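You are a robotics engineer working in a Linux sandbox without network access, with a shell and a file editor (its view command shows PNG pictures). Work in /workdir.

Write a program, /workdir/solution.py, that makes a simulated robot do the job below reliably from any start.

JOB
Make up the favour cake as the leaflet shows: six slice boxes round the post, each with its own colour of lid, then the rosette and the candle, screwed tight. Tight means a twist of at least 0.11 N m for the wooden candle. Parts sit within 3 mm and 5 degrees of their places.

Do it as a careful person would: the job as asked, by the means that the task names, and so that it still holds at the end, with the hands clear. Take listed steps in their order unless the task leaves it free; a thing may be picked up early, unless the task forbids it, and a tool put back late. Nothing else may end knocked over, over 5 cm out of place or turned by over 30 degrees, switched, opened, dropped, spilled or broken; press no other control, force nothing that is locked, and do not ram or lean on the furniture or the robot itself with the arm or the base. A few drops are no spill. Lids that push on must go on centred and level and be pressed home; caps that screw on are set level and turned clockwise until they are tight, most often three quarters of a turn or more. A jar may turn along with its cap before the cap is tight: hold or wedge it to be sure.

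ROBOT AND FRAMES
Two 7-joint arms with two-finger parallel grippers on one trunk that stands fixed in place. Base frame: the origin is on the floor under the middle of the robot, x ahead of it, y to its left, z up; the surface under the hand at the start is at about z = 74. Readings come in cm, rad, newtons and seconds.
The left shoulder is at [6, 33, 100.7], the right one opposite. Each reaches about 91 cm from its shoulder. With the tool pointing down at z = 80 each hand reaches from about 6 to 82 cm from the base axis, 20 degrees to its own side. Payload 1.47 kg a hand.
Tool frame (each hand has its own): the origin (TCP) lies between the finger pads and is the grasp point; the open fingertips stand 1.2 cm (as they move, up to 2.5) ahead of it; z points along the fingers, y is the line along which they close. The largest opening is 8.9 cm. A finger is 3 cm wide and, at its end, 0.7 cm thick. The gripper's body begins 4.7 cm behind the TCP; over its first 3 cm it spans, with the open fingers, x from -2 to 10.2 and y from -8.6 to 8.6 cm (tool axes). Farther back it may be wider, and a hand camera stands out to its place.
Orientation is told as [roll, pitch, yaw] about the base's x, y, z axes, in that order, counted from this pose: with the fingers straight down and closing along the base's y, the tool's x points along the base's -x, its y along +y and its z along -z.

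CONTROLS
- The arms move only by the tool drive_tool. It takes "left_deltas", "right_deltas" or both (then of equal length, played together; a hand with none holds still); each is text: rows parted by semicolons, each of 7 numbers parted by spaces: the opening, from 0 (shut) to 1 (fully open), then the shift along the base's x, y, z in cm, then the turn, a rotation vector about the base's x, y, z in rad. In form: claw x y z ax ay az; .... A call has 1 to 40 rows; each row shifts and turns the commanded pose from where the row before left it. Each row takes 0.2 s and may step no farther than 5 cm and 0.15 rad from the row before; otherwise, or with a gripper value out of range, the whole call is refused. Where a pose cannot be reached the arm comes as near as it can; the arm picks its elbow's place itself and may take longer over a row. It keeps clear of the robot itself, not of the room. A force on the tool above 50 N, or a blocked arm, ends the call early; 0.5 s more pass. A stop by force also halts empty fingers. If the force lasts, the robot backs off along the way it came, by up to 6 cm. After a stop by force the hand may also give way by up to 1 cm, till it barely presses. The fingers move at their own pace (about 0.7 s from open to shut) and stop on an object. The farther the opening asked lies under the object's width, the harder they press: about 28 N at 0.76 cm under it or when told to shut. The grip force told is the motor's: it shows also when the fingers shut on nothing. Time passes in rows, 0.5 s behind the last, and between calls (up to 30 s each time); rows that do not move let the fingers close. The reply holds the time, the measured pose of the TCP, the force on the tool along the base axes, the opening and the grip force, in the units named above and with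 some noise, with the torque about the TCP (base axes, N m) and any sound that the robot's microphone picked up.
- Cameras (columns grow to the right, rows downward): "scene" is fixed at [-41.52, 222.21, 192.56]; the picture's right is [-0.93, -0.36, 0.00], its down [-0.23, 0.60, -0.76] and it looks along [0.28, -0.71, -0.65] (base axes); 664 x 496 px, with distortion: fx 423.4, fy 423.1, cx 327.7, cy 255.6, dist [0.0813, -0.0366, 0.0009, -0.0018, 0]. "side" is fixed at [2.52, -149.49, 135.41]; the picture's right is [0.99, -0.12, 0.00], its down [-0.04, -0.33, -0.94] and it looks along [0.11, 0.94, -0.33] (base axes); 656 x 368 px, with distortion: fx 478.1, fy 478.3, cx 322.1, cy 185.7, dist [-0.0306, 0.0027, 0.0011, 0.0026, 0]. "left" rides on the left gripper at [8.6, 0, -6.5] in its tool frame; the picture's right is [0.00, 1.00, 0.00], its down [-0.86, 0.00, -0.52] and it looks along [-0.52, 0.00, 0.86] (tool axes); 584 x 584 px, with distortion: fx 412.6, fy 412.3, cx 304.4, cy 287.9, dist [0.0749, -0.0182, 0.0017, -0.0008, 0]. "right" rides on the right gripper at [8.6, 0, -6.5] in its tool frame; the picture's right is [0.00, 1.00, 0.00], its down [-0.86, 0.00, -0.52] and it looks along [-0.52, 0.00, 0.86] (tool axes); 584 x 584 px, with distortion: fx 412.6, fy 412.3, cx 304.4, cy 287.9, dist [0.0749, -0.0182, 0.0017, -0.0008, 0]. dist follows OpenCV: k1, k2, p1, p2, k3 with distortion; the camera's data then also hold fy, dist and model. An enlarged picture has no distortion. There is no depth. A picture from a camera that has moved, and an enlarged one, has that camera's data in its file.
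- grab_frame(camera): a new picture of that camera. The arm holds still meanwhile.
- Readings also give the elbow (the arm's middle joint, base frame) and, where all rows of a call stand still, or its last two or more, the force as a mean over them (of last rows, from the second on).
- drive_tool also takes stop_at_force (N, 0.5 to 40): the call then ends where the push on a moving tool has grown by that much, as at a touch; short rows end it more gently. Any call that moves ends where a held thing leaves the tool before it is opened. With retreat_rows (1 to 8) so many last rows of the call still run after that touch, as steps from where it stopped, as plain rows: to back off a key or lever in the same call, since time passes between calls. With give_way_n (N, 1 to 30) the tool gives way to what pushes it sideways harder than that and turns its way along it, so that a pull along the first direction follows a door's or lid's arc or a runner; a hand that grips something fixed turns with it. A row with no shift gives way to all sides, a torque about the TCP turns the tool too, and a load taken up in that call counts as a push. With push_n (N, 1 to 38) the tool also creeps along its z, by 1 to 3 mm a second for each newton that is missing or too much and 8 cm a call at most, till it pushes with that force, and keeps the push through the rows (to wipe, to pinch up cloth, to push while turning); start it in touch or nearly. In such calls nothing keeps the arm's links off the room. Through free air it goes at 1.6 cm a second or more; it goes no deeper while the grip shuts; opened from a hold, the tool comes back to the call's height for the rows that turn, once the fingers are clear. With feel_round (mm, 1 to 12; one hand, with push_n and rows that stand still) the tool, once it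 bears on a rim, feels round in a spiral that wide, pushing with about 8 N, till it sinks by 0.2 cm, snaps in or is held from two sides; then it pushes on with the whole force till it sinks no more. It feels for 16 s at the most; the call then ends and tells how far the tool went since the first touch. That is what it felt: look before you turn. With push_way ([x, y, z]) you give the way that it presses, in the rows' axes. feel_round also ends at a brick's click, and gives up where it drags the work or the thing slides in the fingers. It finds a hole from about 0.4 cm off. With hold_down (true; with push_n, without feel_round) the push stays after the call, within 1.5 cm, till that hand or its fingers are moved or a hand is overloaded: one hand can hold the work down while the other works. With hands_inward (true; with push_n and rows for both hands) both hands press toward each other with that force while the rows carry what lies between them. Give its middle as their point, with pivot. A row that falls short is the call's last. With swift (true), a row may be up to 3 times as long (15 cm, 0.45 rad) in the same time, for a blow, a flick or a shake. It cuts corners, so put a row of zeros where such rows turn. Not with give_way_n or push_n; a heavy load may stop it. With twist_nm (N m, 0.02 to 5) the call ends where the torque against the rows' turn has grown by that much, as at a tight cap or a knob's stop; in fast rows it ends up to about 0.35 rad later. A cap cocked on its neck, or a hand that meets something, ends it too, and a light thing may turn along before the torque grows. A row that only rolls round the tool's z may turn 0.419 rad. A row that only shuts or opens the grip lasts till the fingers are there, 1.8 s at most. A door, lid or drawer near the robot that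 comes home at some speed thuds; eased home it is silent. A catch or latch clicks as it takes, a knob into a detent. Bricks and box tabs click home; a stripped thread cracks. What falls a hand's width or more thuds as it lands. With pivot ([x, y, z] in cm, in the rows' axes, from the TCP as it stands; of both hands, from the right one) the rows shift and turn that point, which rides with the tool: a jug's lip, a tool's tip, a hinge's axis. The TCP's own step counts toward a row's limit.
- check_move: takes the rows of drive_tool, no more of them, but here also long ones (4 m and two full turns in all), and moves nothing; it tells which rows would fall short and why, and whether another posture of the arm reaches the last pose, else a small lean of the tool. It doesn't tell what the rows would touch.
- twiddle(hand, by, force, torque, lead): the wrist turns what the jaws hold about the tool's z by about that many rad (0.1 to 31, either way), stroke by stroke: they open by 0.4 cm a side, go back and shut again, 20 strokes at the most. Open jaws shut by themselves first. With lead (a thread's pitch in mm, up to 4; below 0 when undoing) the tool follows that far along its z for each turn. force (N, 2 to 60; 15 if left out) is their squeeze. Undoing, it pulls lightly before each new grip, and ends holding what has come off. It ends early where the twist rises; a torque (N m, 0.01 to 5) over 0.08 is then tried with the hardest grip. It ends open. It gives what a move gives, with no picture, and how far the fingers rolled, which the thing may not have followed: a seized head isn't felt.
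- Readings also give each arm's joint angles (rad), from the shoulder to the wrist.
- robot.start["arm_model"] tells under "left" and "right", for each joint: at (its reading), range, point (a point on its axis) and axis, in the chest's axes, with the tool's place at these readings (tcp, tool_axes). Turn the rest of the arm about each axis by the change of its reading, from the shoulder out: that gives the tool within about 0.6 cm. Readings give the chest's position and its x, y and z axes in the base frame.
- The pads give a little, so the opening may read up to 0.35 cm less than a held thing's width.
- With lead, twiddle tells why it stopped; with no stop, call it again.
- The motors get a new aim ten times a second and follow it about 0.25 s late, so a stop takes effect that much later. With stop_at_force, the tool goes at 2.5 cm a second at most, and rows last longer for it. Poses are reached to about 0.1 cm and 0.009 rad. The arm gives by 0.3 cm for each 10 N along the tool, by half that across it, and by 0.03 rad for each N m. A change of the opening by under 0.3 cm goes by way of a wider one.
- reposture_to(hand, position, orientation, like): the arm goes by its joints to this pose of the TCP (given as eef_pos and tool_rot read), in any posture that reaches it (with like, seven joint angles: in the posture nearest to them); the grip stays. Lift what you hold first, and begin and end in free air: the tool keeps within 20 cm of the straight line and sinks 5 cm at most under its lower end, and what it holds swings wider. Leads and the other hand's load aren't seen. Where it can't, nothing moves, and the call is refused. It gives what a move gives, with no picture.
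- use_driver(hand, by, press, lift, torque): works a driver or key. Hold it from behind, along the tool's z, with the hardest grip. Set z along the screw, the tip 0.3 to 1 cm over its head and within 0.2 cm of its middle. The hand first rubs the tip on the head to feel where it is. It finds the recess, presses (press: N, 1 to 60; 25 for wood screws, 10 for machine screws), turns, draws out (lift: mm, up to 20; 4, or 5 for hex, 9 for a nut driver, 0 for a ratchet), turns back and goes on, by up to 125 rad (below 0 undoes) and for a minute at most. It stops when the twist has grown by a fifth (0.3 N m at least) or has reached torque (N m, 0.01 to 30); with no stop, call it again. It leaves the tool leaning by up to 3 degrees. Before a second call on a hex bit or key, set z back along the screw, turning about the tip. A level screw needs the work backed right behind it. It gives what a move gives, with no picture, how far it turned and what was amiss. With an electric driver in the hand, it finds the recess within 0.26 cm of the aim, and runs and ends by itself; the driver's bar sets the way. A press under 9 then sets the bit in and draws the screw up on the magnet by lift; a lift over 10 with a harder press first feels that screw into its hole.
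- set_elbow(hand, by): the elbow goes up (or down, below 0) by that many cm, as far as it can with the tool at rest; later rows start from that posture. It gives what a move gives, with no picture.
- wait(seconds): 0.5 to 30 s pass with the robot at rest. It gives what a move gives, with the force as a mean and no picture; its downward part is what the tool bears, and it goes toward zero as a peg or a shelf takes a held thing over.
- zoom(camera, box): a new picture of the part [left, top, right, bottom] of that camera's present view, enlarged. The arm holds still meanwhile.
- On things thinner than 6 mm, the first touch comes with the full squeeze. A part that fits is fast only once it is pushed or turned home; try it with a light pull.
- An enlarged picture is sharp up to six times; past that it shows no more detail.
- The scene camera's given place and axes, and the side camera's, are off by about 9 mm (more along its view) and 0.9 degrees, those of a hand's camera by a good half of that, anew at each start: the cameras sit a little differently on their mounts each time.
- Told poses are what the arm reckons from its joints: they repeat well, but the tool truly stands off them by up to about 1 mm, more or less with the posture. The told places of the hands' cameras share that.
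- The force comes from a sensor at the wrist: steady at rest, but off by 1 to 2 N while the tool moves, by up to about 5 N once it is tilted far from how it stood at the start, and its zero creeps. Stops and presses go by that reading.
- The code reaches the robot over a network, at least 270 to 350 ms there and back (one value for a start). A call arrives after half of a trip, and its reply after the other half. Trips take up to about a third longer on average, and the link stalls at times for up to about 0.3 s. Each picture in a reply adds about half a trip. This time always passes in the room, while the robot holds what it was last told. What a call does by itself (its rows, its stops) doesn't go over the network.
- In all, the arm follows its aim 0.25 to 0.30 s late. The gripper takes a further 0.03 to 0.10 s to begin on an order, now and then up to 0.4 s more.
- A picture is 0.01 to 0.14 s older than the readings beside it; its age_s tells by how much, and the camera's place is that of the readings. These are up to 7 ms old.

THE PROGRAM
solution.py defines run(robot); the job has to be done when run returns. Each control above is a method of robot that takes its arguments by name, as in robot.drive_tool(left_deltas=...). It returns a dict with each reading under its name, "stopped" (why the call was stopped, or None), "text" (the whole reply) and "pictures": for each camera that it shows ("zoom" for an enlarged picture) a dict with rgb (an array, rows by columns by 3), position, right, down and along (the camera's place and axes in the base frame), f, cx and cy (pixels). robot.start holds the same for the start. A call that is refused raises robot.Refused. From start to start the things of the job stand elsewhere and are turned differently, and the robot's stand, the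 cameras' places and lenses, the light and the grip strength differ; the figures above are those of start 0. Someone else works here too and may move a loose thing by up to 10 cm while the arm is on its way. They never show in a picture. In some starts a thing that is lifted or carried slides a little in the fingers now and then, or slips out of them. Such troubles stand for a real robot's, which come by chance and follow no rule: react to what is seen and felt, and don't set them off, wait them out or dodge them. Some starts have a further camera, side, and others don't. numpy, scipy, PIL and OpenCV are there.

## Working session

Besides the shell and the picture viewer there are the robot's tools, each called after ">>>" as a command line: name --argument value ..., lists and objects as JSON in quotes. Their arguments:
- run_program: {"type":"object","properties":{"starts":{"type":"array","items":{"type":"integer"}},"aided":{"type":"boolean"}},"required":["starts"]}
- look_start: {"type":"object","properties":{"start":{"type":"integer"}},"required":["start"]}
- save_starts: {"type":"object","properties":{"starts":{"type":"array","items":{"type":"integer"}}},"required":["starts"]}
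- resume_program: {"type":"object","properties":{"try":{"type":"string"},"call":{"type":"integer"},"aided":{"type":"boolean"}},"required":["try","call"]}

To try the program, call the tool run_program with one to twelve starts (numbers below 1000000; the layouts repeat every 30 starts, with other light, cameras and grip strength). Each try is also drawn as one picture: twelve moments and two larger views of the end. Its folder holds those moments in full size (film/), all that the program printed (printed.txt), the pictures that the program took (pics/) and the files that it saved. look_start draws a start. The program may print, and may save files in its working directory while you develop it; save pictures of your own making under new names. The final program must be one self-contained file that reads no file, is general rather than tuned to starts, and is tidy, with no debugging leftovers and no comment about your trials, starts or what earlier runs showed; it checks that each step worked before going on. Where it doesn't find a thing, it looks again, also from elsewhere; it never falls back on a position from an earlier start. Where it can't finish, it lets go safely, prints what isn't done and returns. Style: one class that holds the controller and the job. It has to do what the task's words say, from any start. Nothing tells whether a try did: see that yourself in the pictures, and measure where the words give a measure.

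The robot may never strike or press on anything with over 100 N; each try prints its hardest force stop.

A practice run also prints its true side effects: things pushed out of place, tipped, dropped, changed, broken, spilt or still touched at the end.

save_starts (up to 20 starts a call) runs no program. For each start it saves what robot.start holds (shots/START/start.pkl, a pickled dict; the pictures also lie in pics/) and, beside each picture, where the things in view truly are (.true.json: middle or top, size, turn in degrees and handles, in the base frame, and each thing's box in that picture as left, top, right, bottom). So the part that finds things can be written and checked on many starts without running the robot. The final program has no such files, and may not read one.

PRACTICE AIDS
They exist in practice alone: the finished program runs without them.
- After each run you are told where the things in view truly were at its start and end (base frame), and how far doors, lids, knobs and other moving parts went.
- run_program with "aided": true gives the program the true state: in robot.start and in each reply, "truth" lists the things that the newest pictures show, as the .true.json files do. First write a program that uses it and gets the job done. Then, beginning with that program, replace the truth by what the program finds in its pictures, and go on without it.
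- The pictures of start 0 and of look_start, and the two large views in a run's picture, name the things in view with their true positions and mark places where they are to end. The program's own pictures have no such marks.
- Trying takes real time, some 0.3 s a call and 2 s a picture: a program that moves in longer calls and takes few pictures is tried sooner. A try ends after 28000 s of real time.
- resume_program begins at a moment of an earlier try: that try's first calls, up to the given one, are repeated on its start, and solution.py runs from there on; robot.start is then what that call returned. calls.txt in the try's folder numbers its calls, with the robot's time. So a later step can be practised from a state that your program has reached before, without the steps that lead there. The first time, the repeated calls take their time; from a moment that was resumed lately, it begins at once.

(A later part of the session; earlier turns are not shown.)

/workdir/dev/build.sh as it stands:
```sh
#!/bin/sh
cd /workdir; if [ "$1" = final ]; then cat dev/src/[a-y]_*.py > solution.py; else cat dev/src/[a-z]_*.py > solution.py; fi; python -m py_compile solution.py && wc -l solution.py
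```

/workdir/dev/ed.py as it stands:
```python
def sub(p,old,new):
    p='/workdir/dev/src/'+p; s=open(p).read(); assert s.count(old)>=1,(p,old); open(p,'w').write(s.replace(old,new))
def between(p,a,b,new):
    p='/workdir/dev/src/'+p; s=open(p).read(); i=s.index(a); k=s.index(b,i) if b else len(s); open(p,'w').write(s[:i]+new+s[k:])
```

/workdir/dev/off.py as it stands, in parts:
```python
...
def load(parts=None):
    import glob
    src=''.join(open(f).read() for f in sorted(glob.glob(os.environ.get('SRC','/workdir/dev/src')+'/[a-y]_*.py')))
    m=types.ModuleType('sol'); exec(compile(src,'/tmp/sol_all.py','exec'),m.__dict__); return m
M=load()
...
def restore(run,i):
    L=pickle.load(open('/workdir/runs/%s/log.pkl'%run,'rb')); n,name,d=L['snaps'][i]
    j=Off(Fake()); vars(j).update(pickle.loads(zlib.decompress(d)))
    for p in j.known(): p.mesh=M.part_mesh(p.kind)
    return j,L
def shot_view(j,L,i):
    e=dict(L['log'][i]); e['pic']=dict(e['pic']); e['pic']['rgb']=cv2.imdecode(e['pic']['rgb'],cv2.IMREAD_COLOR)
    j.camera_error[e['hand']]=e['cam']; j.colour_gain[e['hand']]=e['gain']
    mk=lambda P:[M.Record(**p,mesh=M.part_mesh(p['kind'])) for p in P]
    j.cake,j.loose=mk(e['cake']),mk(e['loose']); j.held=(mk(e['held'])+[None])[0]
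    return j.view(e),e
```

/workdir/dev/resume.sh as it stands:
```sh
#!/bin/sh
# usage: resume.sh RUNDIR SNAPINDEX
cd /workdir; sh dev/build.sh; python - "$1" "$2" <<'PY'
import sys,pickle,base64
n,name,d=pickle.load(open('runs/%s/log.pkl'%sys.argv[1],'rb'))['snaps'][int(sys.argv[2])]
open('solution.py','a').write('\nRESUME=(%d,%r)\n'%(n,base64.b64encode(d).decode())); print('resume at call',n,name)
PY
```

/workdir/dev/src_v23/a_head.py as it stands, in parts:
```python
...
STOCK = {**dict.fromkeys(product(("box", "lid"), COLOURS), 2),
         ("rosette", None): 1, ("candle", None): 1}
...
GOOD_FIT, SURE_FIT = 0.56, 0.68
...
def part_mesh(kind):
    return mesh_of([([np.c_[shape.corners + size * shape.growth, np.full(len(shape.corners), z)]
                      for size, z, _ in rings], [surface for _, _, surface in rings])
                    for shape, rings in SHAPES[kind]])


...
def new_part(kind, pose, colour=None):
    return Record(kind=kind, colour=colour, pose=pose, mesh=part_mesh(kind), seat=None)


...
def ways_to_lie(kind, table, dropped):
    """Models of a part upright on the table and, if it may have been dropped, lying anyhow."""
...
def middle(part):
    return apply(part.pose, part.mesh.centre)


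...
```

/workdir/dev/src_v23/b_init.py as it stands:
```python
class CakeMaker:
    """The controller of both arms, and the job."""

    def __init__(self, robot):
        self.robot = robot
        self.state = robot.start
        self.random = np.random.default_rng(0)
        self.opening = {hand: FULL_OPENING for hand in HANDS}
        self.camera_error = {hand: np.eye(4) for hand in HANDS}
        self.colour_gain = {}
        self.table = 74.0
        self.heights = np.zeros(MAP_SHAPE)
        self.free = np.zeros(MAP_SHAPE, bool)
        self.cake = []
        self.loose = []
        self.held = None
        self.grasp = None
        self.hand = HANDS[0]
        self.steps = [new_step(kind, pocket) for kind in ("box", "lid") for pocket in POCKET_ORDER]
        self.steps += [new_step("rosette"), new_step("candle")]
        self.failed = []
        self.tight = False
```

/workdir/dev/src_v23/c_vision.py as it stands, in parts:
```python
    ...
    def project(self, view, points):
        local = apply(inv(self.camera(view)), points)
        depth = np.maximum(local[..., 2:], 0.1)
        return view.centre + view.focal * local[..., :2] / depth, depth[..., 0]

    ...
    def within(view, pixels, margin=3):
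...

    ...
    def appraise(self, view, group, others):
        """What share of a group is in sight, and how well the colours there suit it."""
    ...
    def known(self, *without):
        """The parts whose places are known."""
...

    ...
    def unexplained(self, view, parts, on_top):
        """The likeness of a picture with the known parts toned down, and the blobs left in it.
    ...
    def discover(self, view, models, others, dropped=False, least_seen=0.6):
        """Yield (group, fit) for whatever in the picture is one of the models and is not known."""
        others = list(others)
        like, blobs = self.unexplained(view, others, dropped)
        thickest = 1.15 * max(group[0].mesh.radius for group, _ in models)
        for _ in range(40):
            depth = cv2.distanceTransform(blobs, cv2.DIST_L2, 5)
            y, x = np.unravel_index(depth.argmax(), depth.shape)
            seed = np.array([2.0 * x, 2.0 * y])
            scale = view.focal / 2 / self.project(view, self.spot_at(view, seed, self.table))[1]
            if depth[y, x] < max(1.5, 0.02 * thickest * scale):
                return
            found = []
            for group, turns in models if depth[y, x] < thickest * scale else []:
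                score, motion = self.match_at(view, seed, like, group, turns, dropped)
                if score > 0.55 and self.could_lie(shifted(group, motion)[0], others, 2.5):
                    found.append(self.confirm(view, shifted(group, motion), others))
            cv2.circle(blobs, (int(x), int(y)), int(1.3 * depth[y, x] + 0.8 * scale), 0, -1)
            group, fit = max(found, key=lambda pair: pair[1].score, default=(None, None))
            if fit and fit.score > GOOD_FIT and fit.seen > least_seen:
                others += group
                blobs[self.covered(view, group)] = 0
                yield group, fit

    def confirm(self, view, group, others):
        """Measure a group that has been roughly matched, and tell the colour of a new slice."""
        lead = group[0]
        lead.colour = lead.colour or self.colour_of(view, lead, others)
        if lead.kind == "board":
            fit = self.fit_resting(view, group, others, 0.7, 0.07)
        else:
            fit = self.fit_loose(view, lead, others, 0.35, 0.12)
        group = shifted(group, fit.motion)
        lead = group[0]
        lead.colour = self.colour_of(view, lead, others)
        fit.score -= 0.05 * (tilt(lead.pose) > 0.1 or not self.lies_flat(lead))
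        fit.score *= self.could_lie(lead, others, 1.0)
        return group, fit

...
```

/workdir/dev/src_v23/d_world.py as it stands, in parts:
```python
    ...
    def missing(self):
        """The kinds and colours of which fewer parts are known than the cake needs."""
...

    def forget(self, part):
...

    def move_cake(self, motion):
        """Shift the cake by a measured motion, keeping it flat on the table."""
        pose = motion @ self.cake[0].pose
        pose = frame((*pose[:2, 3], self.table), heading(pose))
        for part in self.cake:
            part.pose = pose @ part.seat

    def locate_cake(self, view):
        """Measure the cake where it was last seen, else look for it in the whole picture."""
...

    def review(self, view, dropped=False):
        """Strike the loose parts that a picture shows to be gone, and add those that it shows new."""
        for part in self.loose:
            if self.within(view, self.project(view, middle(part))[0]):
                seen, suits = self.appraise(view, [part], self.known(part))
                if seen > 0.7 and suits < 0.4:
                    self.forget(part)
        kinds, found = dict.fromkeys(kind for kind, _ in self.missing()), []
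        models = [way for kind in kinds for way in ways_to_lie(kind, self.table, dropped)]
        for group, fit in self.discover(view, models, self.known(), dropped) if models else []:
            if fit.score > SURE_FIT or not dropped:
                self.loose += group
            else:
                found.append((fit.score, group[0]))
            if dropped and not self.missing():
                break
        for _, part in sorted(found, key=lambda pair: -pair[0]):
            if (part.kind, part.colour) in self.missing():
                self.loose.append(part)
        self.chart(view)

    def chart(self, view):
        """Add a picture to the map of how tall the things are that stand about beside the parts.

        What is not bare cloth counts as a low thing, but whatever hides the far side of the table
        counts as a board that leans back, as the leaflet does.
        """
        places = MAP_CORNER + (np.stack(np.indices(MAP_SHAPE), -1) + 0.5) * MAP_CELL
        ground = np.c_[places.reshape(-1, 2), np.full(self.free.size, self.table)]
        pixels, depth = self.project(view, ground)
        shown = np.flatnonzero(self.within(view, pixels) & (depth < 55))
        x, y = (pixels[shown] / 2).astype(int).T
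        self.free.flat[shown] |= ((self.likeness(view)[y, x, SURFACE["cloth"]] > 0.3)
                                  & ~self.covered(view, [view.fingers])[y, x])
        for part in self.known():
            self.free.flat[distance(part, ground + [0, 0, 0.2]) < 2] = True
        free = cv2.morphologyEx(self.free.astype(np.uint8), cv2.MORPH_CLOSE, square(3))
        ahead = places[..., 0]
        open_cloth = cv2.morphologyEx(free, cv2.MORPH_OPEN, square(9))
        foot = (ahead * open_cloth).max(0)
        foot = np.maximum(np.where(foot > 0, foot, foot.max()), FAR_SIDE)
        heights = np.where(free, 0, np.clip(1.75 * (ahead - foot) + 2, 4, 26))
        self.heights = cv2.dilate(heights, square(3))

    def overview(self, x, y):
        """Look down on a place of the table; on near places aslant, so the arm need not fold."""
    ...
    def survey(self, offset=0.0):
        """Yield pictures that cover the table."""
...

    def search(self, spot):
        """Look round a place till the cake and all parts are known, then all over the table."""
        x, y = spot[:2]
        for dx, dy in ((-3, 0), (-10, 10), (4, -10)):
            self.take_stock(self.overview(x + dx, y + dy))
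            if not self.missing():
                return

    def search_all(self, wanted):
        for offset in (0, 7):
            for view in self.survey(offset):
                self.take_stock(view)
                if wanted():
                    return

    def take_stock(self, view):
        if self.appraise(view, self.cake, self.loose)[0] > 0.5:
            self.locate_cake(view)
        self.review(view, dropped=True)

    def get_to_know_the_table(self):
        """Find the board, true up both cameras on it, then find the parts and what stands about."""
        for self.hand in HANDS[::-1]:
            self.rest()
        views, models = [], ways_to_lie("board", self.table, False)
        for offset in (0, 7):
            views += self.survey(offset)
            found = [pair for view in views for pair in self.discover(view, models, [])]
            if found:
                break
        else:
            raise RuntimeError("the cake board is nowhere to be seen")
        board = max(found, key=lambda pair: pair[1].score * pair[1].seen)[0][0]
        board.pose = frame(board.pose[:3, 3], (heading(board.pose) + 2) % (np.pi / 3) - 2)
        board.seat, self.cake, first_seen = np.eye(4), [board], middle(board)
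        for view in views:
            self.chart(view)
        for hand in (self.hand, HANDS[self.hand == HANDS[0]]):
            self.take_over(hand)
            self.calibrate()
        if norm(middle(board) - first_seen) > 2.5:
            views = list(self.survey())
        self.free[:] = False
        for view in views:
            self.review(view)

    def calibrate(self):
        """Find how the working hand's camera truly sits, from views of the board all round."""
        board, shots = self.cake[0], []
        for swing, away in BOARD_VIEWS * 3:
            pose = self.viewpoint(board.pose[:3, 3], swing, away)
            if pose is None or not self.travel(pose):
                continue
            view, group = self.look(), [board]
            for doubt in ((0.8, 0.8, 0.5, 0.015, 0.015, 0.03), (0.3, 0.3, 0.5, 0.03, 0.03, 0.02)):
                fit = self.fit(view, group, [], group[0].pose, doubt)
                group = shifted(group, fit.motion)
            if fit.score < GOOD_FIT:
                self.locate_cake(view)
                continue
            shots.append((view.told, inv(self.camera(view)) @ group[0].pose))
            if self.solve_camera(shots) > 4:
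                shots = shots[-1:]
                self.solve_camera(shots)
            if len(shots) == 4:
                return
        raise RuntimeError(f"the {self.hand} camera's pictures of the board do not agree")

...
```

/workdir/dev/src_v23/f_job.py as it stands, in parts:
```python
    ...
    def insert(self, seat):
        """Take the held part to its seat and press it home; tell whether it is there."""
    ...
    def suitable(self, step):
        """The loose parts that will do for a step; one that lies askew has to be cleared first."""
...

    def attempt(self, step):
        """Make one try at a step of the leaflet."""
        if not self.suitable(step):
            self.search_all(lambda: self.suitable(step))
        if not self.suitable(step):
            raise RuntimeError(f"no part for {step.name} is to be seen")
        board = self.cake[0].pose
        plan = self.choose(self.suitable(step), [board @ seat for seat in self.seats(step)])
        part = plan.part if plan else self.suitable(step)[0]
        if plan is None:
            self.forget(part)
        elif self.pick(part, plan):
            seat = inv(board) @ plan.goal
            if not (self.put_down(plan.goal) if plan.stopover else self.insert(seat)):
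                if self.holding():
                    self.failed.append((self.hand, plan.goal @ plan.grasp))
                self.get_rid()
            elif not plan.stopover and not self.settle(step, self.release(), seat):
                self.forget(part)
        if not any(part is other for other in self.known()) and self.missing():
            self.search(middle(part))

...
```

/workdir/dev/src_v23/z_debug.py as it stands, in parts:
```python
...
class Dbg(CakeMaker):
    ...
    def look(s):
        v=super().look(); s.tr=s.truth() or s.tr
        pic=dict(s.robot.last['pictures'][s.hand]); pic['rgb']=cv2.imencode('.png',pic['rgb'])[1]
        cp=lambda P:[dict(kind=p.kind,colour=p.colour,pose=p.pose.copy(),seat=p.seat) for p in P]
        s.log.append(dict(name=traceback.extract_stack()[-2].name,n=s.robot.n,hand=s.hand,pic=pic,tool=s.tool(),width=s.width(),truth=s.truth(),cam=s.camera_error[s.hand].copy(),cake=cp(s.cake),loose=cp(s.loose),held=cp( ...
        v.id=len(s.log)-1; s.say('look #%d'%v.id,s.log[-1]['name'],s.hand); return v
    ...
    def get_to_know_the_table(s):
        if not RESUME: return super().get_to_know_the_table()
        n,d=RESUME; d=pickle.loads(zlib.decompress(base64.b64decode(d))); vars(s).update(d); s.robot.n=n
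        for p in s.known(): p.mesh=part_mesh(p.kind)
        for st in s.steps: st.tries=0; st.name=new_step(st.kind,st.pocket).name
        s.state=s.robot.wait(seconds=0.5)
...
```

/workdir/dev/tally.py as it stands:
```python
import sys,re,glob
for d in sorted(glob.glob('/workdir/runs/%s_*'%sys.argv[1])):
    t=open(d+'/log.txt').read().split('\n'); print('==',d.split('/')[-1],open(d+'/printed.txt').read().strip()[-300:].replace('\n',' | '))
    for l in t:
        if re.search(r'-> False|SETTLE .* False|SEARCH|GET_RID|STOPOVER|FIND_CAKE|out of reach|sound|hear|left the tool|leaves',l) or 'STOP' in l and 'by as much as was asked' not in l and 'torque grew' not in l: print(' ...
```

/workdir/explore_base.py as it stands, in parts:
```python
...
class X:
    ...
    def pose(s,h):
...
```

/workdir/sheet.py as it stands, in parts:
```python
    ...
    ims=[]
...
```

```bash
cd /workdir && python dev/tally.py 024 130 | cut -c1-200 | head -120
```

```text
== 024_start21 The cake is made up. | 871.2 END cpu 76 [1, 1, 1, 1, 1, 2, 1, 1, 2, 1, 1, 1, 1, 2] [1, 1, 1, 1, 1, 1, 1, 1, 1, 1, 1, 1, 1, 1] True
    313.8 c156 PLAN_STOPOVER [59. 42. 74.] cpu 0.1
    469.9 c236 drive r 23  [66.63, -36.2, 88.72] F [-0.5, 1.5, -0.1] Tz 0.0 yaw 1.955 ff 22.8 w 0.0 q [0.2, 0.6, -0.4, 1.0] STOP stop
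    469.9 c236 INSERT -> False missing [] cpu 0.2
    473.8 c238 GET_RID -> None missing [('lid', 'pink')] cpu 0.0
    477.2 c240 SEARCH -> None missing [] cpu 1.7
== 024_start22 The cake is made up. | 834.9 END cpu 65 [2, 1, 1, 1, 1, 1, 1, 1, 1, 2, 1, 1, 1, 2] [1, 1, 1, 1, 1, 1, 1, 1, 1, 1, 1, 1, 1, 1] True
    131.4 c53  PICK cream box right lean 0 cost 1.9 -> False cpu 0.3
    438.3 c217 PLAN_STOPOVER [ 65. -48.  74.] cpu 0.2
== 024_start23 The cake is made up. | 902.7 END cpu 73 [1, 1, 2, 1, 2, 2, 1, 1, 1, 1, 1, 1, 1, 3] [1, 1, 1, 1, 1, 1, 1, 1, 1, 1, 1, 1, 1, 1] True
    200.9 c100 PICK pink box right lean 0 cost 1.8 -> False cpu 1.5
    206.2 c102 SEARCH -> None missing [] cpu 3.5
    294.6 c146 INSERT -> False missing [] cpu 0.5
    306.1 c151 GET_RID -> None missing [('box', 'cream')] cpu 0.1
    308.1 c153 SEARCH -> None missing [] cpu 2.1
    337.0 c169 PLAN_STOPOVER [65.  9. 74.] cpu 0.2
    664.3 c338 PICK None candle right lean 20 cost 6.1 -> False cpu 0.2
== 024_start24 The cake is made up. | 831.4 END cpu 68 [1, 1, 1, 1, 1, 1, 1, 1, 2, 1, 1, 1, 1, 2] [1, 1, 1, 1, 1, 1, 1, 1, 1, 1, 1, 1, 1, 1] True
    421.6 c215 PICK pink lid right lean 0 cost 2.7 -> False cpu 0.9
== 024_start25 The cake is made up. | 825.8 END cpu 70 [2, 1, 1, 1, 1, 1, 1, 1, 1, 1, 1, 1, 1, 2] [1, 1, 1, 1, 1, 1, 1, 1, 1, 1, 1, 1, 1, 1] True
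    137.6 c57  PICK cream box right lean 0 cost 2.8 -> False cpu 0.8
== 024_start26 The cake is made up. | 848.2 END cpu 66 [1, 1, 1, 1, 1, 2, 1, 1, 1, 1, 1, 1, 1, 2] [1, 1, 1, 1, 1, 1, 1, 1, 1, 1, 1, 1, 1, 1] True
    304.3 c143 PLAN_STOPOVER [62. 42. 74.] cpu 0.3
== 024_start27  not in place; the cream lid of slice 5 is not in place; the brown lid of slice 6 is not in place; the rosette is not in place; the candle is not in place; the candle is not screwed tig
    245.5 c114 PICK pink box right lean 0 cost 2.8 -> False cpu 1.8
    282.6 c133 PLAN_STOPOVER None cpu 0.1
    313.4 c138 SEARCH -> None missing [] cpu 30.6
    313.4 c138 PLAN_STOPOVER None cpu 0.1
    385.6 c144 SEARCH -> None missing [('box', 'cream')] cpu 78.2
    470.8 c150 SEARCH_ALL -> None missing [] cpu 81.8
    470.8 c150 PLAN_STOPOVER None cpu 0.1
    548.5 c156 SEARCH -> None missing [('box', 'cream')] cpu 95.5
    633.4 c162 SEARCH_ALL -> None missing [] cpu 65.3
    633.4 c162 PLAN_STOPOVER None cpu 0.1
    701.9 c168 SEARCH -> None missing [('box', 'cream')] cpu 118.9
    791.4 c174 SEARCH_ALL -> None missing [] cpu 91.4
    791.4 c174 PLAN_STOPOVER None cpu 0.1
    877.7 c180 SEARCH -> None missing [('box', 'cream')] cpu 111.2
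    952.9 c186 SEARCH_ALL -> None missing [] cpu 63.0
    952.9 c186 PLAN_STOPOVER None cpu 0.1
   1039.7 c193 SEARCH -> None missing [('box', 'cream')] cpu 110.0
   1136.2 c199 SEARCH_ALL -> None missing [] cpu 97.8
   1136.2 c199 PLAN_STOPOVER None cpu 0.1
   1222.4 c205 SEARCH -> None missing [('box', 'cream')] cpu 117.0
   1763.3 c257 SEARCH_ALL -> None missing [('box', 'cream')] cpu 514.3
== 024_start28 The cake is made up. | 884.2 END cpu 84 [1, 1, 1, 1, 1, 2, 1, 1, 1, 3, 1, 1, 1, 2] [1, 1, 1, 1, 1, 1, 1, 1, 1, 1, 1, 1, 1, 1] True
    303.9 c144 drive l 21  [44.68, 36.97, 85.97] F [1.6, -1.1, 0.1] Tz 0.01 yaw 3.102 ff 19.4 w 0.0 q [0.2, -0.1, -0.3, -0.1] STOP st
    303.9 c144 INSERT -> False missing [] cpu 0.1
    307.3 c146 GET_RID -> None missing [('box', 'brown')] cpu 0.0
    308.8 c148 SEARCH -> None missing [] cpu 2.1
    468.9 c234 drive r 25  [69.53, -43.04, 80.78] F [-0.5, 0.2, 1.2] Tz 0.0 yaw -1.436 ff 19.1 w 0.0 q [-0.3, 0.8, 0.2, -1.8] STOP st
    468.9 c234 INSERT -> False missing [] cpu 0.2
    472.5 c236 GET_RID -> None missing [('lid', 'pink')] cpu 0.0
    476.8 c238 SEARCH -> None missing [] cpu 2.2
    498.3 c246 drive r 25  [59.23, 2.81, 88.78] F [-0.1, 1.6, -1.1] Tz 0.06 yaw 2.719 ff 19.3 w 0.0 q [0.6, 0.7, 0.0, 1.0] STOP stopp
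    498.3 c246 INSERT -> False missing [] cpu 0.2
    502.0 c248 GET_RID -> None missing [('lid', 'pink')] cpu 0.0
    504.0 c250 SEARCH -> None missing [] cpu 3.1
== 024_start29 The cake is made up. | 804.0 END cpu 74 [1, 1, 1, 1, 1, 1, 1, 1, 2, 1, 1, 1, 1, 2] [1, 1, 1, 1, 1, 1, 1, 1, 1, 1, 1, 1, 1, 1] True
    414.7 c206 PICK pink lid right lean 0 cost 2.4 -> False cpu 1.1
== 024_start30 The cake is made up. | 818.4 END cpu 71 [2, 1, 1, 1, 1, 1, 1, 1, 1, 1, 1, 1, 2, 2] [1, 1, 1, 1, 1, 1, 1, 1, 1, 1, 1, 1, 1, 1] True
    149.8 c66  PICK cream box right lean 0 cost 2.1 -> False cpu 0.9
    564.8 c285 PICK None rosette left lean 10 cost 5.1 -> False cpu 0.2
== 024_start31 The cake is made up. | 866.5 END cpu 77 [1, 2, 1, 1, 1, 1, 1, 1, 1, 1, 1, 2, 1, 2] [1, 1, 1, 1, 1, 1, 1, 1, 1, 1, 1, 1, 1, 1] True
    174.1 c74  PICK brown box left lean 0 cost 2.4 -> False cpu 0.9
    552.0 c268 drive l 25  [44.38, 21.52, 88.72] F [-0.4, -2.4, -0.4] Tz -0.01 yaw 2.88 ff 22.2 w 0.0 q [-0.1, -0.1, 0.4, -0.0] STOP 
    552.0 c268 INSERT -> False missing [] cpu 0.3
    555.9 c270 GET_RID -> None missing [('lid', 'brown')] cpu 0.0
    559.0 c273 SEARCH -> None missing [] cpu 1.7
== 024_start32 The cake is made up. | 892.2 END cpu 74 [1, 1, 2, 1, 2, 2, 1, 1, 1, 1, 1, 1, 1, 2] [1, 1, 1, 1, 1, 1, 1, 1, 1, 1, 1, 1, 1, 1] True
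    212.7 c97  PICK pink box right lean 0 cost 1.7 -> False cpu 1.1
    275.4 c131 PLAN_STOPOVER [ 53. -48.  74.] cpu 0.1
    334.1 c160 PLAN_STOPOVER [47. 39. 74.] cpu 0.1
```

View /workdir/runs/024_start27/film.png

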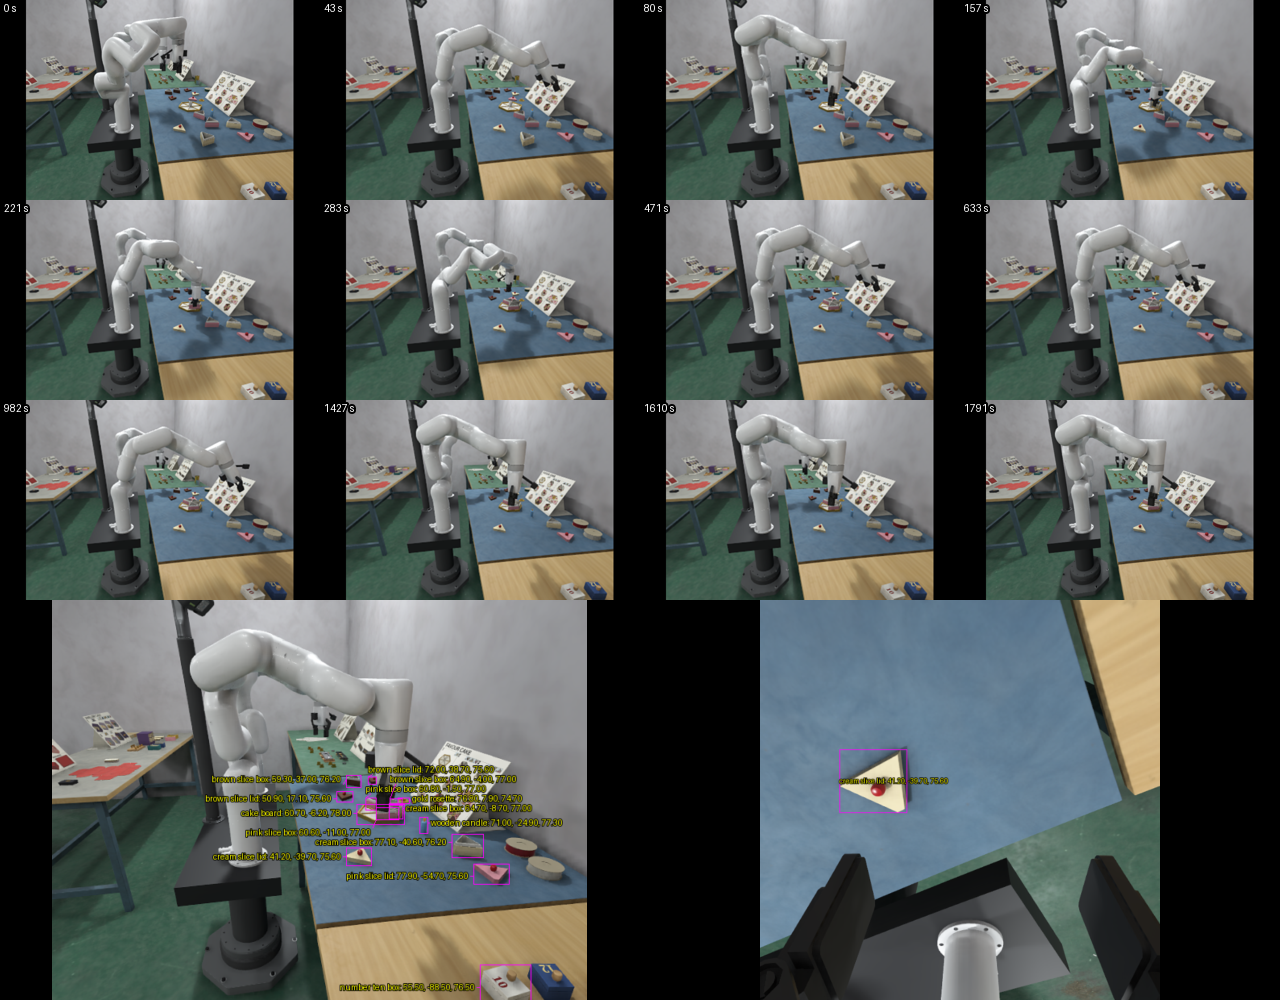

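```bash
cd /workdir && cat dev/off.py; grep -n 'found in\|SNAP\|PICK\|SETTLE' runs/024_start27/log.txt | cut -c1-170 | head -70
```

```text
import os,sys,pickle,time,numpy as np,cv2,types
sys.path.insert(0,'/workdir')
from sheet import sheet
def load(parts=None):
    import glob
    src=''.join(open(f).read() for f in sorted(glob.glob(os.environ.get('SRC','/workdir/dev/src')+'/[a-y]_*.py')))
    m=types.ModuleType('sol'); exec(compile(src,'/tmp/sol_all.py','exec'),m.__dict__); return m
M=load()
class Fake:
    start={}
    def grab_frame(s,camera): return {'pictures':{camera:s.shot['pic']}}
class Off(M.CakeMaker):
    def tool(s,hand=None): return s.robot.shot['tool']
    def width(s): return s.robot.shot['width']
    def view(s,shot): s.robot.shot=shot; s.hand=shot['hand']; return s.look()
def truth_parts(t):
    P=[]
    for x in t[:15]:
        n=x['name'].split(); k=n[-1]
        P.append(M.new_part(k,M.frame([*x['centre'][:2],x['foot_top_z'][0]],np.radians(x['yaw'])),n[0] if k in('box','lid') else None)); P[-1].tilt=x['tilt']
    return P
def draw(j,v,groups,others=(),im=None,col=(0,255,0),z=1):
    if im is None: im=cv2.resize(np.clip(v.rgb[:,:,::-1],0,255).astype(np.uint8),None,fx=z,fy=z,interpolation=cv2.INTER_CUBIC)
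    for g in groups:
        e=j.edges(v,g,list(others),1500)
        for p in e.pixels: 
            q=((p+.5)*z-.5).round().astype(int); im[q[1],q[0]]=col
    return im
import zlib
def restore(run,i):
    L=pickle.load(open('/workdir/runs/%s/log.pkl'%run,'rb')); n,name,d=L['snaps'][i]
    j=Off(Fake()); vars(j).update(pickle.loads(zlib.decompress(d)))
    for p in j.known(): p.mesh=M.part_mesh(p.kind)
    return j,L
def shot_view(j,L,i):
    e=dict(L['log'][i]); e['pic']=dict(e['pic']); e['pic']['rgb']=cv2.imdecode(e['pic']['rgb'],cv2.IMREAD_COLOR)
    j.camera_error[e['hand']]=e['cam']; j.colour_gain[e['hand']]=e['gain']
    mk=lambda P:[M.Record(**p,mesh=M.part_mesh(p['kind'])) for p in P]
    j.cake,j.loose=mk(e['cake']),mk(e['loose']); j.held=(mk(e['held'])+[None])[0]
    return j.view(e),e
31:  52.1 c30  found in #9 board None [60.9 -6.7 74. ] tilt 0 sup 0.44 suits 0.76 seen 0.92 
74:  98.3 c48  found in #0 box brown [48.9 33.  74. ] tilt 0 sup 0.85 suits 0.81 seen 1.00 
75:  98.3 c48  found in #1 box brown [59.2 37.1 74. ] tilt 0 sup 0.82 suits 0.80 seen 1.00 
76:  98.3 c48  found in #1 lid brown [71.9 38.7 74. ] tilt 0 sup 0.82 suits 0.90 seen 1.00 
77:  98.3 c48  found in #2 lid cream [77.1 25.  74. ] tilt 0 sup 0.94 suits 0.88 seen 1.00 
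78:  98.3 c48  found in #3 lid pink [68.4 11.6 74. ] tilt 0 sup 0.72 suits 0.96 seen 1.00 
79:  98.3 c48  found in #3 rosette None [76.6  7.9 74. ] tilt 0 sup 0.84 suits 0.94 seen 1.00 
80:  98.3 c48  found in #4 lid brown [50.7 17.1 74. ] tilt 0 sup 0.85 suits 0.89 seen 1.00 
81:  98.3 c48  found in #6 box cream [ 54.  -55.2  74. ] tilt 0 sup 0.76 suits 0.91 seen 0.99 
82:  98.3 c48  found in #6 lid cream [ 41.3 -39.7  74. ] tilt 0 sup 0.76 suits 0.88 seen 1.00 
83:  98.3 c48  found in #7 lid pink [ 77.9 -54.8  74. ] tilt 0 sup 0.92 suits 0.97 seen 0.68 
84:  98.3 c48  found in #7 box pink [ 64.4 -36.9  74. ] tilt 0 sup 0.76 suits 0.84 seen 1.00 
85:  98.3 c48  found in #7 lid cream [ 76.7 -40.7  74. ] tilt 0 sup 0.58 suits 0.55 seen 0.71 
86:  98.3 c48  found in #8 candle None [ 71.1 -25.   74. ] tilt 0 sup 0.49 suits 0.81 seen 1.00 
87:  98.3 c48  found in #9 box pink [ 62.7 -25.   74. ] tilt 0 sup 0.80 suits 0.84 seen 0.74 
89:  98.3 c48  SNAP 0 the cream box of slice 2
104: 142.4 c58  PICK cream box right lean 0 cost 3.0 -> True cpu 0.6
134: 161.2 c68  SETTLE the cream box of slice 2 True off [0.006 0.    0.002]  cpu 0.3
135: 161.2 c68  SNAP 1 the brown box of slice 3
149: 179.8 c77  PICK brown box left lean 0 cost 2.6 -> True cpu 0.7
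186: 199.8 c90  SETTLE the brown box of slice 3 True off [0.037 0.    0.001]  cpu 0.4
187: 199.8 c90  SNAP 2 the pink box of slice 1
202: 216.7 c98  PICK pink box right lean 0 cost 1.8 -> True cpu 0.7
235: 231.6 c107 SETTLE the pink box of slice 1 True off [0.019 0.    0.001]  cpu 0.4
236: 231.6 c107 SNAP 3 the pink box of slice 4
243: 238.0 c110 found in #40 box cream [ 77.  -40.8  74. ] tilt 0 sup 0.79 suits 0.94 seen 0.72 
249: 245.5 c114 found in #41 box pink [ 69.3 -39.8  74. ] tilt 0 sup 0.84 suits 0.88 seen 0.84 
250: 245.5 c114 PICK pink box right lean 0 cost 2.8 -> False cpu 1.8
251: 245.5 c114 SNAP 4 the pink box of slice 4
264: 261.0 c122 PICK pink box right lean 0 cost 3.0 -> True cpu 0.6
299: 282.6 c133 SETTLE the pink box of slice 4 True off [0.014 0.    0.003]  cpu 0.4
300: 282.6 c133 SNAP 5 the cream box of slice 5
307: 313.4 c138 found in #50 box cream [ 77.1 -40.6  74.1] tilt 2 sup 0.70 suits 0.90 seen 0.60 
309: 313.4 c138 SNAP 6 the cream box of slice 5
318: 385.6 c144 SNAP 7 the cream box of slice 5
325: 470.8 c150 found in #56 box cream [ 95.6 -43.   77.4] tilt 90 sup 0.45 suits 0.85 seen 0.84 
335: 548.5 c156 SNAP 8 the cream box of slice 5
342: 633.4 c162 found in #62 box cream [ 95.6 -43.   77.4] tilt 90 sup 0.45 suits 0.87 seen 0.84 
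352: 701.9 c168 SNAP 9 the cream box of slice 5
359: 791.4 c174 found in #68 box cream [ 95.6 -42.8  77.4] tilt 90 sup 0.43 suits 0.88 seen 0.82 
369: 877.7 c180 SNAP 10 the cream box of slice 5
376: 952.9 c186 found in #74 box cream [ 95.6 -42.9  77.4] tilt 90 sup 0.44 suits 0.88 seen 0.82 
387:1039.7 c193 SNAP 11 the cream box of slice 5
394:1136.2 c199 found in #80 box cream [ 95.6 -43.   77.4] tilt 90 sup 0.45 suits 0.86 seen 0.84 
404:1222.4 c205 SNAP 12 the cream box of slice 5
```

```bash
cd /workdir && cat dev/regress.py dev/ed.py; ls runs | tr '\n' ' '; ls shots | tr '\n' ' '; ls shots/0 shots/0/pics 2>/dev/null; ls runs/024_start27
```

```text
import sys; sys.path.insert(0,'/workdir/dev')
from off import *
from numpy.linalg import inv,norm
from collections import defaultdict
rng=np.random.default_rng(1); out=defaultdict(list)
def tpose(e,p):
    c=[x for x in e['truth'] if x['name'].split()[-1]==p.kind]
    if not c: return None
    x=min(c,key=lambda x:norm(np.array(x['centre'])-M.middle(p)))
    if x['tilt']>1.5 or norm(np.array(x['centre'])-M.middle(p))>1: return None
    yaw=np.radians(x['yaw'])
    if p.kind=='board': yaw=M.heading(p.pose)+(yaw-M.heading(p.pose)+np.pi/6)%(np.pi/3)-np.pi/6
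    if p.kind in('rosette','candle'): yaw=M.heading(p.pose)
    return M.frame(x['centre'],yaw)@M.frame(-p.mesh.centre)
for run in sys.argv[1:]:
    j,L=restore(run,0)
    for i,e in enumerate(L['log']):
        if not e['truth'] or e['name'] not in('pick','line_up','insert','attempt','settle','views_of'): continue
        v,e=shot_view(j,L,i); p=j.held
        def rec(key,T,pose,f):
            er=M.twist_of(inv(T)@pose); out[key].append((norm(er[:2]),abs(er[2]),np.degrees(norm(er[3:5] if key.split()[-1] in('rosette','candle') else er[3:])),f.support,f.score,run,i))
        if p and (T:=tpose(e,p)) is not None:
            pads=j.tool()@M.frame((0,0,M.fingertip(j.width())-0.7))
            p.pose=pads@M.pose_of(rng.standard_normal(6)*[0.08,0,0.15,0,0.05,0.01])@inv(pads)@T; j.grasp=inv(p.pose)@j.tool()
            fs=[]; inner=j.fit; j.fit=lambda *a:(fs.append(inner(*a)),fs[-1])[1]; j.measure_held(v); del j.fit
            rec('held '+p.kind,T,p.pose,max(fs,key=lambda f:f.support))
        if e['name']!='pick' and (T:=tpose(e,j.cake[0])) is not None:
            j.move_cake(T@M.frame((*rng.standard_normal(2)*0.2,0),rng.standard_normal()*0.015)@inv(j.cake[0].pose))
            f=j.fit_resting(v,j.cake,j.known(*j.cake),0.3,0.03); j.move_cake(f.motion); T[2,3]=74; rec('cake',T,j.cake[0].pose,f)
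        if e['name'] in('attempt','settle'):
            q=min(j.loose,key=lambda q:norm(M.middle(q)-j.tool()[:3,3]))
            if (T:=tpose(e,q)) is not None:
                q.pose=T; f=j.fit(v,[q],j.known(q),q.pose,(0.15,0.15,0.2,0.03,0.03,0.04)); rec('settle '+q.kind,T,f.motion@T,f)
        if e['name']=='pick' and not p:
            q=min(j.loose,key=lambda q:norm(M.middle(q)-j.tool()[:3,3]))
            if (T:=tpose(e,q)) is not None:
                f=j.fit_loose(v,q,j.known(q),0.3,0.06); rec('loose '+q.kind,T,f.motion@q.pose,f)
for k,r in sorted(out.items()):
    a=np.array([x[:5] for x in r]); w=r[int(np.argmax(a[:,0]+a[:,1]/2+a[:,2]/15))]
    print('%-15s n=%3d xy %s z %s ang %s score %s worst %s'%(k,len(a),*[np.percentile(a[:,c],[50,90,100]).round(2) for c in range(3)],np.percentile(a[:,4],[0,10,50]).round(2),w[5:]))
def sub(p,old,new):
    p='/workdir/dev/src/'+p; s=open(p).read(); assert s.count(old)>=1,(p,old); open(p,'w').write(s.replace(old,new))
def between(p,a,b,new):
    p='/workdir/dev/src/'+p; s=open(p).read(); i=s.index(a); k=s.index(b,i) if b else len(s); open(p,'w').write(s[:i]+new+s[k:])
003_start0 004_start0 005_start0 006_start0 007_start12 007_start3 008_start0 009_start0 010_start1 010_start2 010_start4 010_start5 010_start6 010_start7 011_start5 012_start5 013_start4 014_start7 015_start5 016_start4 016_start5 016_start6 016_start7 017_start10 017_start11 017_start13 017_start14 017_start15 017_start16 017_start17 017_start18 017_start19 017_start20 017_start8 017_start9 018_start16 019_start17 019_start9 020_start9 021_start8 022_start8 023_start8 024_start21 024_start22 024_start23 024_start24 024_start25 024_start26 024_start27 024_start28 024_start29 024_start30 024_start31 024_start32 0 1 10 11 12 13 14 15 16 17 18 19 2 20 21 22 23 24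 25 26 27 28 29 3 4 5 6 7 8 9 shots/0:
pics
start.pkl

shots/0/pics:
000_left.json
000_left.png
000_left.true.json
000_right.json
000_right.png
000_right.true.json
000_scene.json
000_scene.png
000_scene.true.json
000_side.json
000_side.png
000_side.true.json
calls.txt
film
film.png
log.pkl
log.txt
pics
printed.txt
solution.py
```

```bash
cd /workdir && cat runs/0{17,24}_*/log.txt | grep 'found in' | python -c "
import sys,re,numpy as np
R={}
for l in sys.stdin:
    m=re.search(r'found in #\d+ (\w+) (\w+) .*tilt (\d+) sup ([\d.]+) suits ([\d.]+) seen ([\d.]+)',l)
    k=m[1]; R.setdefault(k,[]).append(((float(m[4])*float(m[5]))**.5,float(m[6]),int(m[3])))
for k,v in R.items():
    v=np.array(v); s=v[:,0]*np.minimum(1,v[:,1]+.15); print(k,len(v),np.percentile(v[:,0],[0,2,10,50,90]).round(2),np.percentile(s,[0,2,10,25,50,90]).round(2))
"; cat dev/candle_exp.py | head -60
```

```text
board 56 [0.56 0.57 0.6  0.69 0.78] [0.46 0.5  0.53 0.58 0.64 0.74]
lid 159 [0.56 0.75 0.81 0.87 0.94] [0.49 0.69 0.79 0.82 0.86 0.93]
box 162 [0.6  0.62 0.71 0.8  0.85] [0.57 0.6  0.67 0.73 0.79 0.85]
candle 24 [0.6  0.61 0.63 0.71 0.83] [0.6  0.61 0.63 0.67 0.71 0.82]
rosette 24 [0.79 0.8  0.84 0.91 0.95] [0.79 0.8  0.84 0.87 0.91 0.95]
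import pickle
from types import SimpleNamespace as Record
import numpy as np
from scipy.spatial.transform import Rotation
HANDS=('left','right'); SIDE={'left':1,'right':-1}
TOOL_DOWN=np.diag([-1.,1,-1])
TABLE=74.0
def frame(p=(0,0,0),yaw=0.,rot=None):
    T=np.eye(4); T[:3,3]=p; T[:3,:3]=Rotation.from_rotvec([0,0,yaw]).as_matrix() if rot is None else rot; return T
def turn(v): return Rotation.from_rotvec(v).as_matrix()
def apply(T,P): return np.asarray(P)@T[:3,:3].T+T[:3,3]
def heading(T): return np.arctan2(T[1,0],T[0,0])
def wrap(a): return (a+np.pi)%(2*np.pi)-np.pi
def raised(T,dz): return frame((0,0,dz))@T
def tip(w): return np.sqrt(5.5**2-(w/2-.89)**2)-3.0
inv=np.linalg.inv
NRM=np.array([[1,0],[-.5,.866],[-1,0],[-.5,-.866]]); OFF=np.array([3.4,2.22,3.4,2.22])
HEXN=np.array([[np.cos(a),np.sin(a)] for a in np.arange(6)*np.pi/3])
GRIP={'box':(.53,2.2),'lid':(1.7,3.6),'rosette':(2.4,4.2),'candle':(2.0,4.0)}
class Job:
    def __init__(s,robot):
        s.robot=robot; s.state=robot.start; s.claw={h:1. for h in HANDS}; s.shots=[]
        s.shoulder={h:np.array([6,33*SIDE[h],100.7]) for h in HANDS}
    def tool(s,h): return frame(s.state[h+'_eef_pos'],rot=Rotation.from_euler('xyz',s.state[h+'_tool_rot']).as_matrix()@TOOL_DOWN)
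    def azimuth(s,h,T): d=T[:3,3]-s.shoulder[h]; return np.arctan2(d[1],d[0])
    def coords(s,h,T,q7=0.):
        R=T[:3,:3]@TOOL_DOWN; ax=np.cross([0,0,1],R[:,2]); n=np.linalg.norm(ax)
        lean=ax*(np.arctan2(n,R[2,2])/n if n>1e-9 else 1)
        mid=s.azimuth(h,T)+SIDE[h]*(np.pi+q7-0.25)
        return np.r_[T[:3,3],lean[:2],mid+wrap(heading(turn(-lean)@R)-mid)]
    def rows(s,h,path,step,start=None):
        a=s.coords(h,s.tool(h),s.state[h+'_joint angles'][6]); pts=[a]
        for T in path:
            b=s.coords(h,T); d=b-a
            n=int(max(np.linalg.norm(d[:3])/step,(abs(d[5])+np.linalg.norm(d[3:5]))/0.14))+1
            pts+=[a+d*k/n for k in range(1,n+1)]; a=b
        R=[turn([c[3],c[4],0])@turn([0,0,c[5]]) for c in pts]
        return [np.r_[pts[i+1][:3]-pts[i][:3],Rotation.from_matrix(R[i+1]@R[i].T).as_rotvec()] for i in range(len(pts)-1)]
    def text(s,h,rows): return '; '.join('%.4f '%s.claw[h]+' '.join('%.5f'%v for v in r) for r in rows)
    def move(s,h,*path,step=4.,hold=1,**kw):
        rows=s.rows(h,path,step)+[np.zeros(6)]*hold
        for i in range(0,len(rows),40):
            s.state=s.robot.drive_tool(**{h+'_deltas':s.text(h,rows[i:i+40])},**kw)
            if s.state['stopped']: break
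        e=inv(path[-1])@s.tool(h); s.rep(h,'move err %s %.3f'%((s.tool(h)[:3,3]-path[-1][:3,3]).round(2),Rotation.from_matrix(e[:3,:3]).magnitude()))
        return s.state['stopped']
    def grip(s,h,w):
        s.claw[h]=min(1,w/8.9); s.state=s.robot.drive_tool(**{h+'_deltas':s.text(h,[np.zeros(6)]*2)}); s.rep(h,'grip')
    def rep(s,h,tag):
        r=s.state; snd=[l for l in r['text'].split('\n') if 'sound' in l.lower() or 'hear' in l.lower()]
        print('%6.1f'%r['time_s'],h,tag,r[h+'_eef_pos'],'F',r[h+'_force'],'T',r[h+'_wrist_torque'],'w',r[h+'_grip_width'],r[h+'_finger_force'],'q7',r[h+'_joint angles'][6],(r['stopped'] or '')[:90],snd)
    def slack(s,h,T):
        z=T[:3,2]; d=T[:3,3]-24.7*z-s.shoulder[h]; a=d@z
        reach=64.0-np.hypot(a,np.sqrt(d@d-a*a)-7.6)
        rel=SIDE[h]*(s.coords(h,T)[5]-s.azimuth(h,T))
        return min(reach,10*(rel-.3),10*(2*np.pi-.8-rel))
    def hand_points(s,w):
        t=tip(w); P=[]
        for back,th in((0,.7),(1,.7),(1.6,1.3),(2.8,1.3),(3.8,2.),(5,2.),(6,3.2),(7.5,4.2),(9,4.2)):
            P+=[(x,sg*(w/2+y),t-back) for x in(-1.55,0,1.55) for y in (0,th) for sg in(1,-1)]
```

```bash
cd /workdir && python - <<'E'
import sys; sys.path.insert(0,'dev')
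from ed import *
between('d_world.py','    def review(self, view, dropped=False):','    def chart(self, view):','''    def review(self, view, dropped=False):
        """Strike the loose parts that a picture shows to be gone, and add those that it shows new.

        A part that has only been seen poorly is looked for afresh, and gives way to a better find.
        """
        doubtful = []
        for part in self.loose:
            if self.within(view, self.project(view, middle(part))[0]):
                seen, suits = self.appraise(view, [part], self.known(part))
                if seen > 0.7 and suits < 0.4:
                    self.forget(part)
                elif part.score < SURE_FIT:
                    doubtful.append(part)
        lost = {kind for kind, _ in self.missing()}
        models = [way for kind in sorted(lost | {part.kind for part in doubtful})
                  for way in ways_to_lie(kind, self.table, dropped and kind in lost)]
        for (part,), fit in self.discover(view, models, self.known(*doubtful), dropped):
            part.score = fit.score * min(1.0, fit.seen + 0.15)
            self.admit(part)
            if dropped and part.score > SURE_FIT and not self.missing():
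                break
        self.chart(view)

    def admit(self, found):
        """Add a find to the loose parts; of rivals for a place or a sort, the better one stays."""
        parts, self.loose = sorted(self.loose + [found], key=lambda part: -part.score), []
        for part in parts:
            sort = (part.kind, part.colour)
            if ((sort in self.missing() or sort in STOCK and part.score > SURE_FIT)
                    and all(norm(middle(part) - middle(other)) > 2.5 for other in self.loose)):
                self.loose.append(part)

''')
between('d_world.py','    def search(self, spot):','    def get_to_know_the_table','''    def search(self, spot):
        """Look round a place till all parts are known again."""
        for dx, dy in ((-3, 0), (-10, 10), (4, -10)):
            self.take_stock(self.overview(spot[0] + dx, spot[1] + dy), True)
            if not self.missing():
                return

    def search_all(self, step):
        """Look all over the table for the part of a step, doubting all that is known of it."""
        for part in self.loose:
            part.score = 0.0
        for offset, dropped in ((0, False), (7, True), (0, True)):
            for view in self.survey(offset):
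                self.take_stock(view, dropped)
                if self.suitable(step):
                    return
        raise RuntimeError(f"no part for {step.name} is to be seen")

    def take_stock(self, view, dropped):
        if self.appraise(view, self.cake, self.loose)[0] > 0.5:
            self.locate_cake(view)
        self.review(view, dropped)

''')
sub('f_job.py','''            self.search_all(lambda: self.suitable(step))
        if not self.suitable(step):
            raise RuntimeError(f"no part for {step.name} is to be seen")
''','''            self.search_all(step)
''')
sub('f_job.py','''        if plan is None:
            self.forget(part)
''','''        if plan is None:
            self.disbelieve(part)
''')
sub('f_job.py','''        if fit.score < GOOD_FIT:
            self.forget(part)
            self.review(view)
            return False
        part.pose, colour = fit.motion @ part.pose, part.colour
''','''        if fit.score < GOOD_FIT:
            self.disbelieve(part)
            self.review(view)
            return False
        part.pose, part.score, colour = fit.motion @ part.pose, 1.0, part.colour
''')
sub('d_world.py','''    def move_cake(self, motion):''','''    def disbelieve(self, part):
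        """Forget a part that has proved of no use, and ask more of a find at its place."""
        self.forget(part)
        self.false_leads.append(middle(part))

    def move_cake(self, motion):''')
sub('c_vision.py','''        fit.score *= self.could_lie''','''        fit.score -= 0.05 * sum(norm(middle(lead) - place) < 2.5 for place in self.false_leads)
        fit.score *= self.could_lie''')
sub('c_vision.py','''        others = list(others)
        like, blobs = self.unexplained(view, others, dropped)
''','''        if not models:
            return
        others = list(others)
        like, blobs = self.unexplained(view, others, dropped)
''')
sub('b_init.py','''        self.failed = []
''','''        self.failed = []
        self.false_leads = []
''')
sub('a_head.py','mesh=part_mesh(kind), seat=None)','mesh=part_mesh(kind), seat=None, score=0.0)')
sub('z_debug.py',"        for p in s.known(): p.mesh=part_mesh(p.kind)\n","        for p in s.known(): p.mesh=part_mesh(p.kind); p.score=getattr(p,'score',.8)\n")
sub('z_debug.py',"pose=p.pose.copy(),seat=p.seat)","pose=p.pose.copy(),seat=p.seat,score=p.score)")
E
sed -i "s/    for p in j.known(): p.mesh=M.part_mesh(p.kind)/    for p in j.known(): p.mesh=M.part_mesh(p.kind); p.score=getattr(p,'score',.8)/; s/M.Record(\*\*p,mesh/M.Record(**{'score':.8,**p},mesh/" dev/off.py
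cat > dev/t_survey.py <<'E'
import sys; sys.path.insert(0,'/workdir/dev')
from off import *
import json,re
from numpy.linalg import norm
def truth(start):
    T={}
    import glob
    for f in glob.glob('/workdir/shots/%d/pics/*.true.json'%(start%30)):
        t=json.load(open(f)); t=t['things'] if isinstance(t,dict) else t
        for x in t:
            if x['name'].split()[-1] in('box','lid','rosette','candle') and 'number' not in x['name']: T[tuple(np.round(x['centre']))]=x
    return list(T.values())
for run in sys.argv[1:]:
    j,L=restore(run,0); cams=dict(j.camera_error); cake=j.cake; old=j.loose; views=[]
    for i,e in enumerate(L['log']):
        if e['name']=='pick': break
        if e['name']=='overview': views.append(shot_view(j,L,i)[0])
    views=views[-12:]
    j.camera_error=cams; j.cake=cake; j.loose=[]; j.held=None; j.free[:]=False; t=time.process_time()
    for v in views: j.review(v)
    T=truth(int(run.split('start')[1])); bad=[]
    for p in j.loose:
        c=[x for x in T if x['name'].split()[-1]==p.kind and (not p.colour or x['name'].startswith(p.colour)) and norm(M.middle(p)-x['centre'])<1]
        if not c: bad.append((p.kind,p.colour,M.middle(p).round(1).tolist(),round(p.score,2)))
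    print(run,'n',len(j.loose),'missing',j.missing(),'unmatched',bad,'min score %.2f'%min(p.score for p in j.loose),'cpu %.0f'%(time.process_time()-t),flush=True)
E
cd runs; (python ../dev/t_survey.py 024_* > /tmp/s1.txt 2>&1 &  python ../dev/t_survey.py 017_* > /tmp/s2.txt 2>&1; wait); cat /tmp/s1.txt /tmp/s2.txt
```

```text
024_start21 n 14 missing [] unmatched [] min score 0.70 cpu 33
024_start22 n 14 missing [] unmatched [('box', 'cream', [69.0, -20.6, 76.2], np.float64(0.78))] min score 0.70 cpu 30
024_start23 n 14 missing [] unmatched [] min score 0.71 cpu 23
024_start24 n 14 missing [] unmatched [] min score 0.68 cpu 27
024_start25 n 14 missing [] unmatched [] min score 0.71 cpu 34
024_start26 n 14 missing [] unmatched [] min score 0.64 cpu 35
024_start27 n 14 missing [] unmatched [] min score 0.71 cpu 35
024_start28 n 14 missing [] unmatched [] min score 0.77 cpu 42
024_start29 n 14 missing [] unmatched [] min score 0.71 cpu 39
024_start30 n 14 missing [] unmatched [] min score 0.71 cpu 37
024_start31 n 14 missing [] unmatched [] min score 0.73 cpu 41
024_start32 n 14 missing [] unmatched [] min score 0.70 cpu 33
017_start10 n 14 missing [] unmatched [] min score 0.68 cpu 31
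017_start11 n 14 missing [] unmatched [] min score 0.72 cpu 34
017_start13 n 14 missing [] unmatched [] min score 0.70 cpu 32
017_start14 n 14 missing [] unmatched [] min score 0.66 cpu 33
017_start15 n 14 missing [] unmatched [] min score 0.69 cpu 28
017_start16 n 14 missing [] unmatched [] min score 0.70 cpu 33
017_start17 n 14 missing [] unmatched [] min score 0.75 cpu 32
017_start18 n 14 missing [] unmatched [] min score 0.62 cpu 41
017_start19 n 14 missing [] unmatched [('box', 'brown', [71.8, -4.6, 76.2], np.float64(0.72))] min score 0.72 cpu 37
017_start20 n 14 missing [] unmatched [] min score 0.71 cpu 30
017_start8 n 14 missing [] unmatched [] min score 0.69 cpu 40
017_start9 n 14 missing [] unmatched [] min score 0.68 cpu 32
```

```bash
cd /workdir && sh dev/resume.sh 024_start27 5 && echo 'LAST=5' >> solution.py
```

```text
1622 solution.py
resume at call 133 the cream box of slice 5
```

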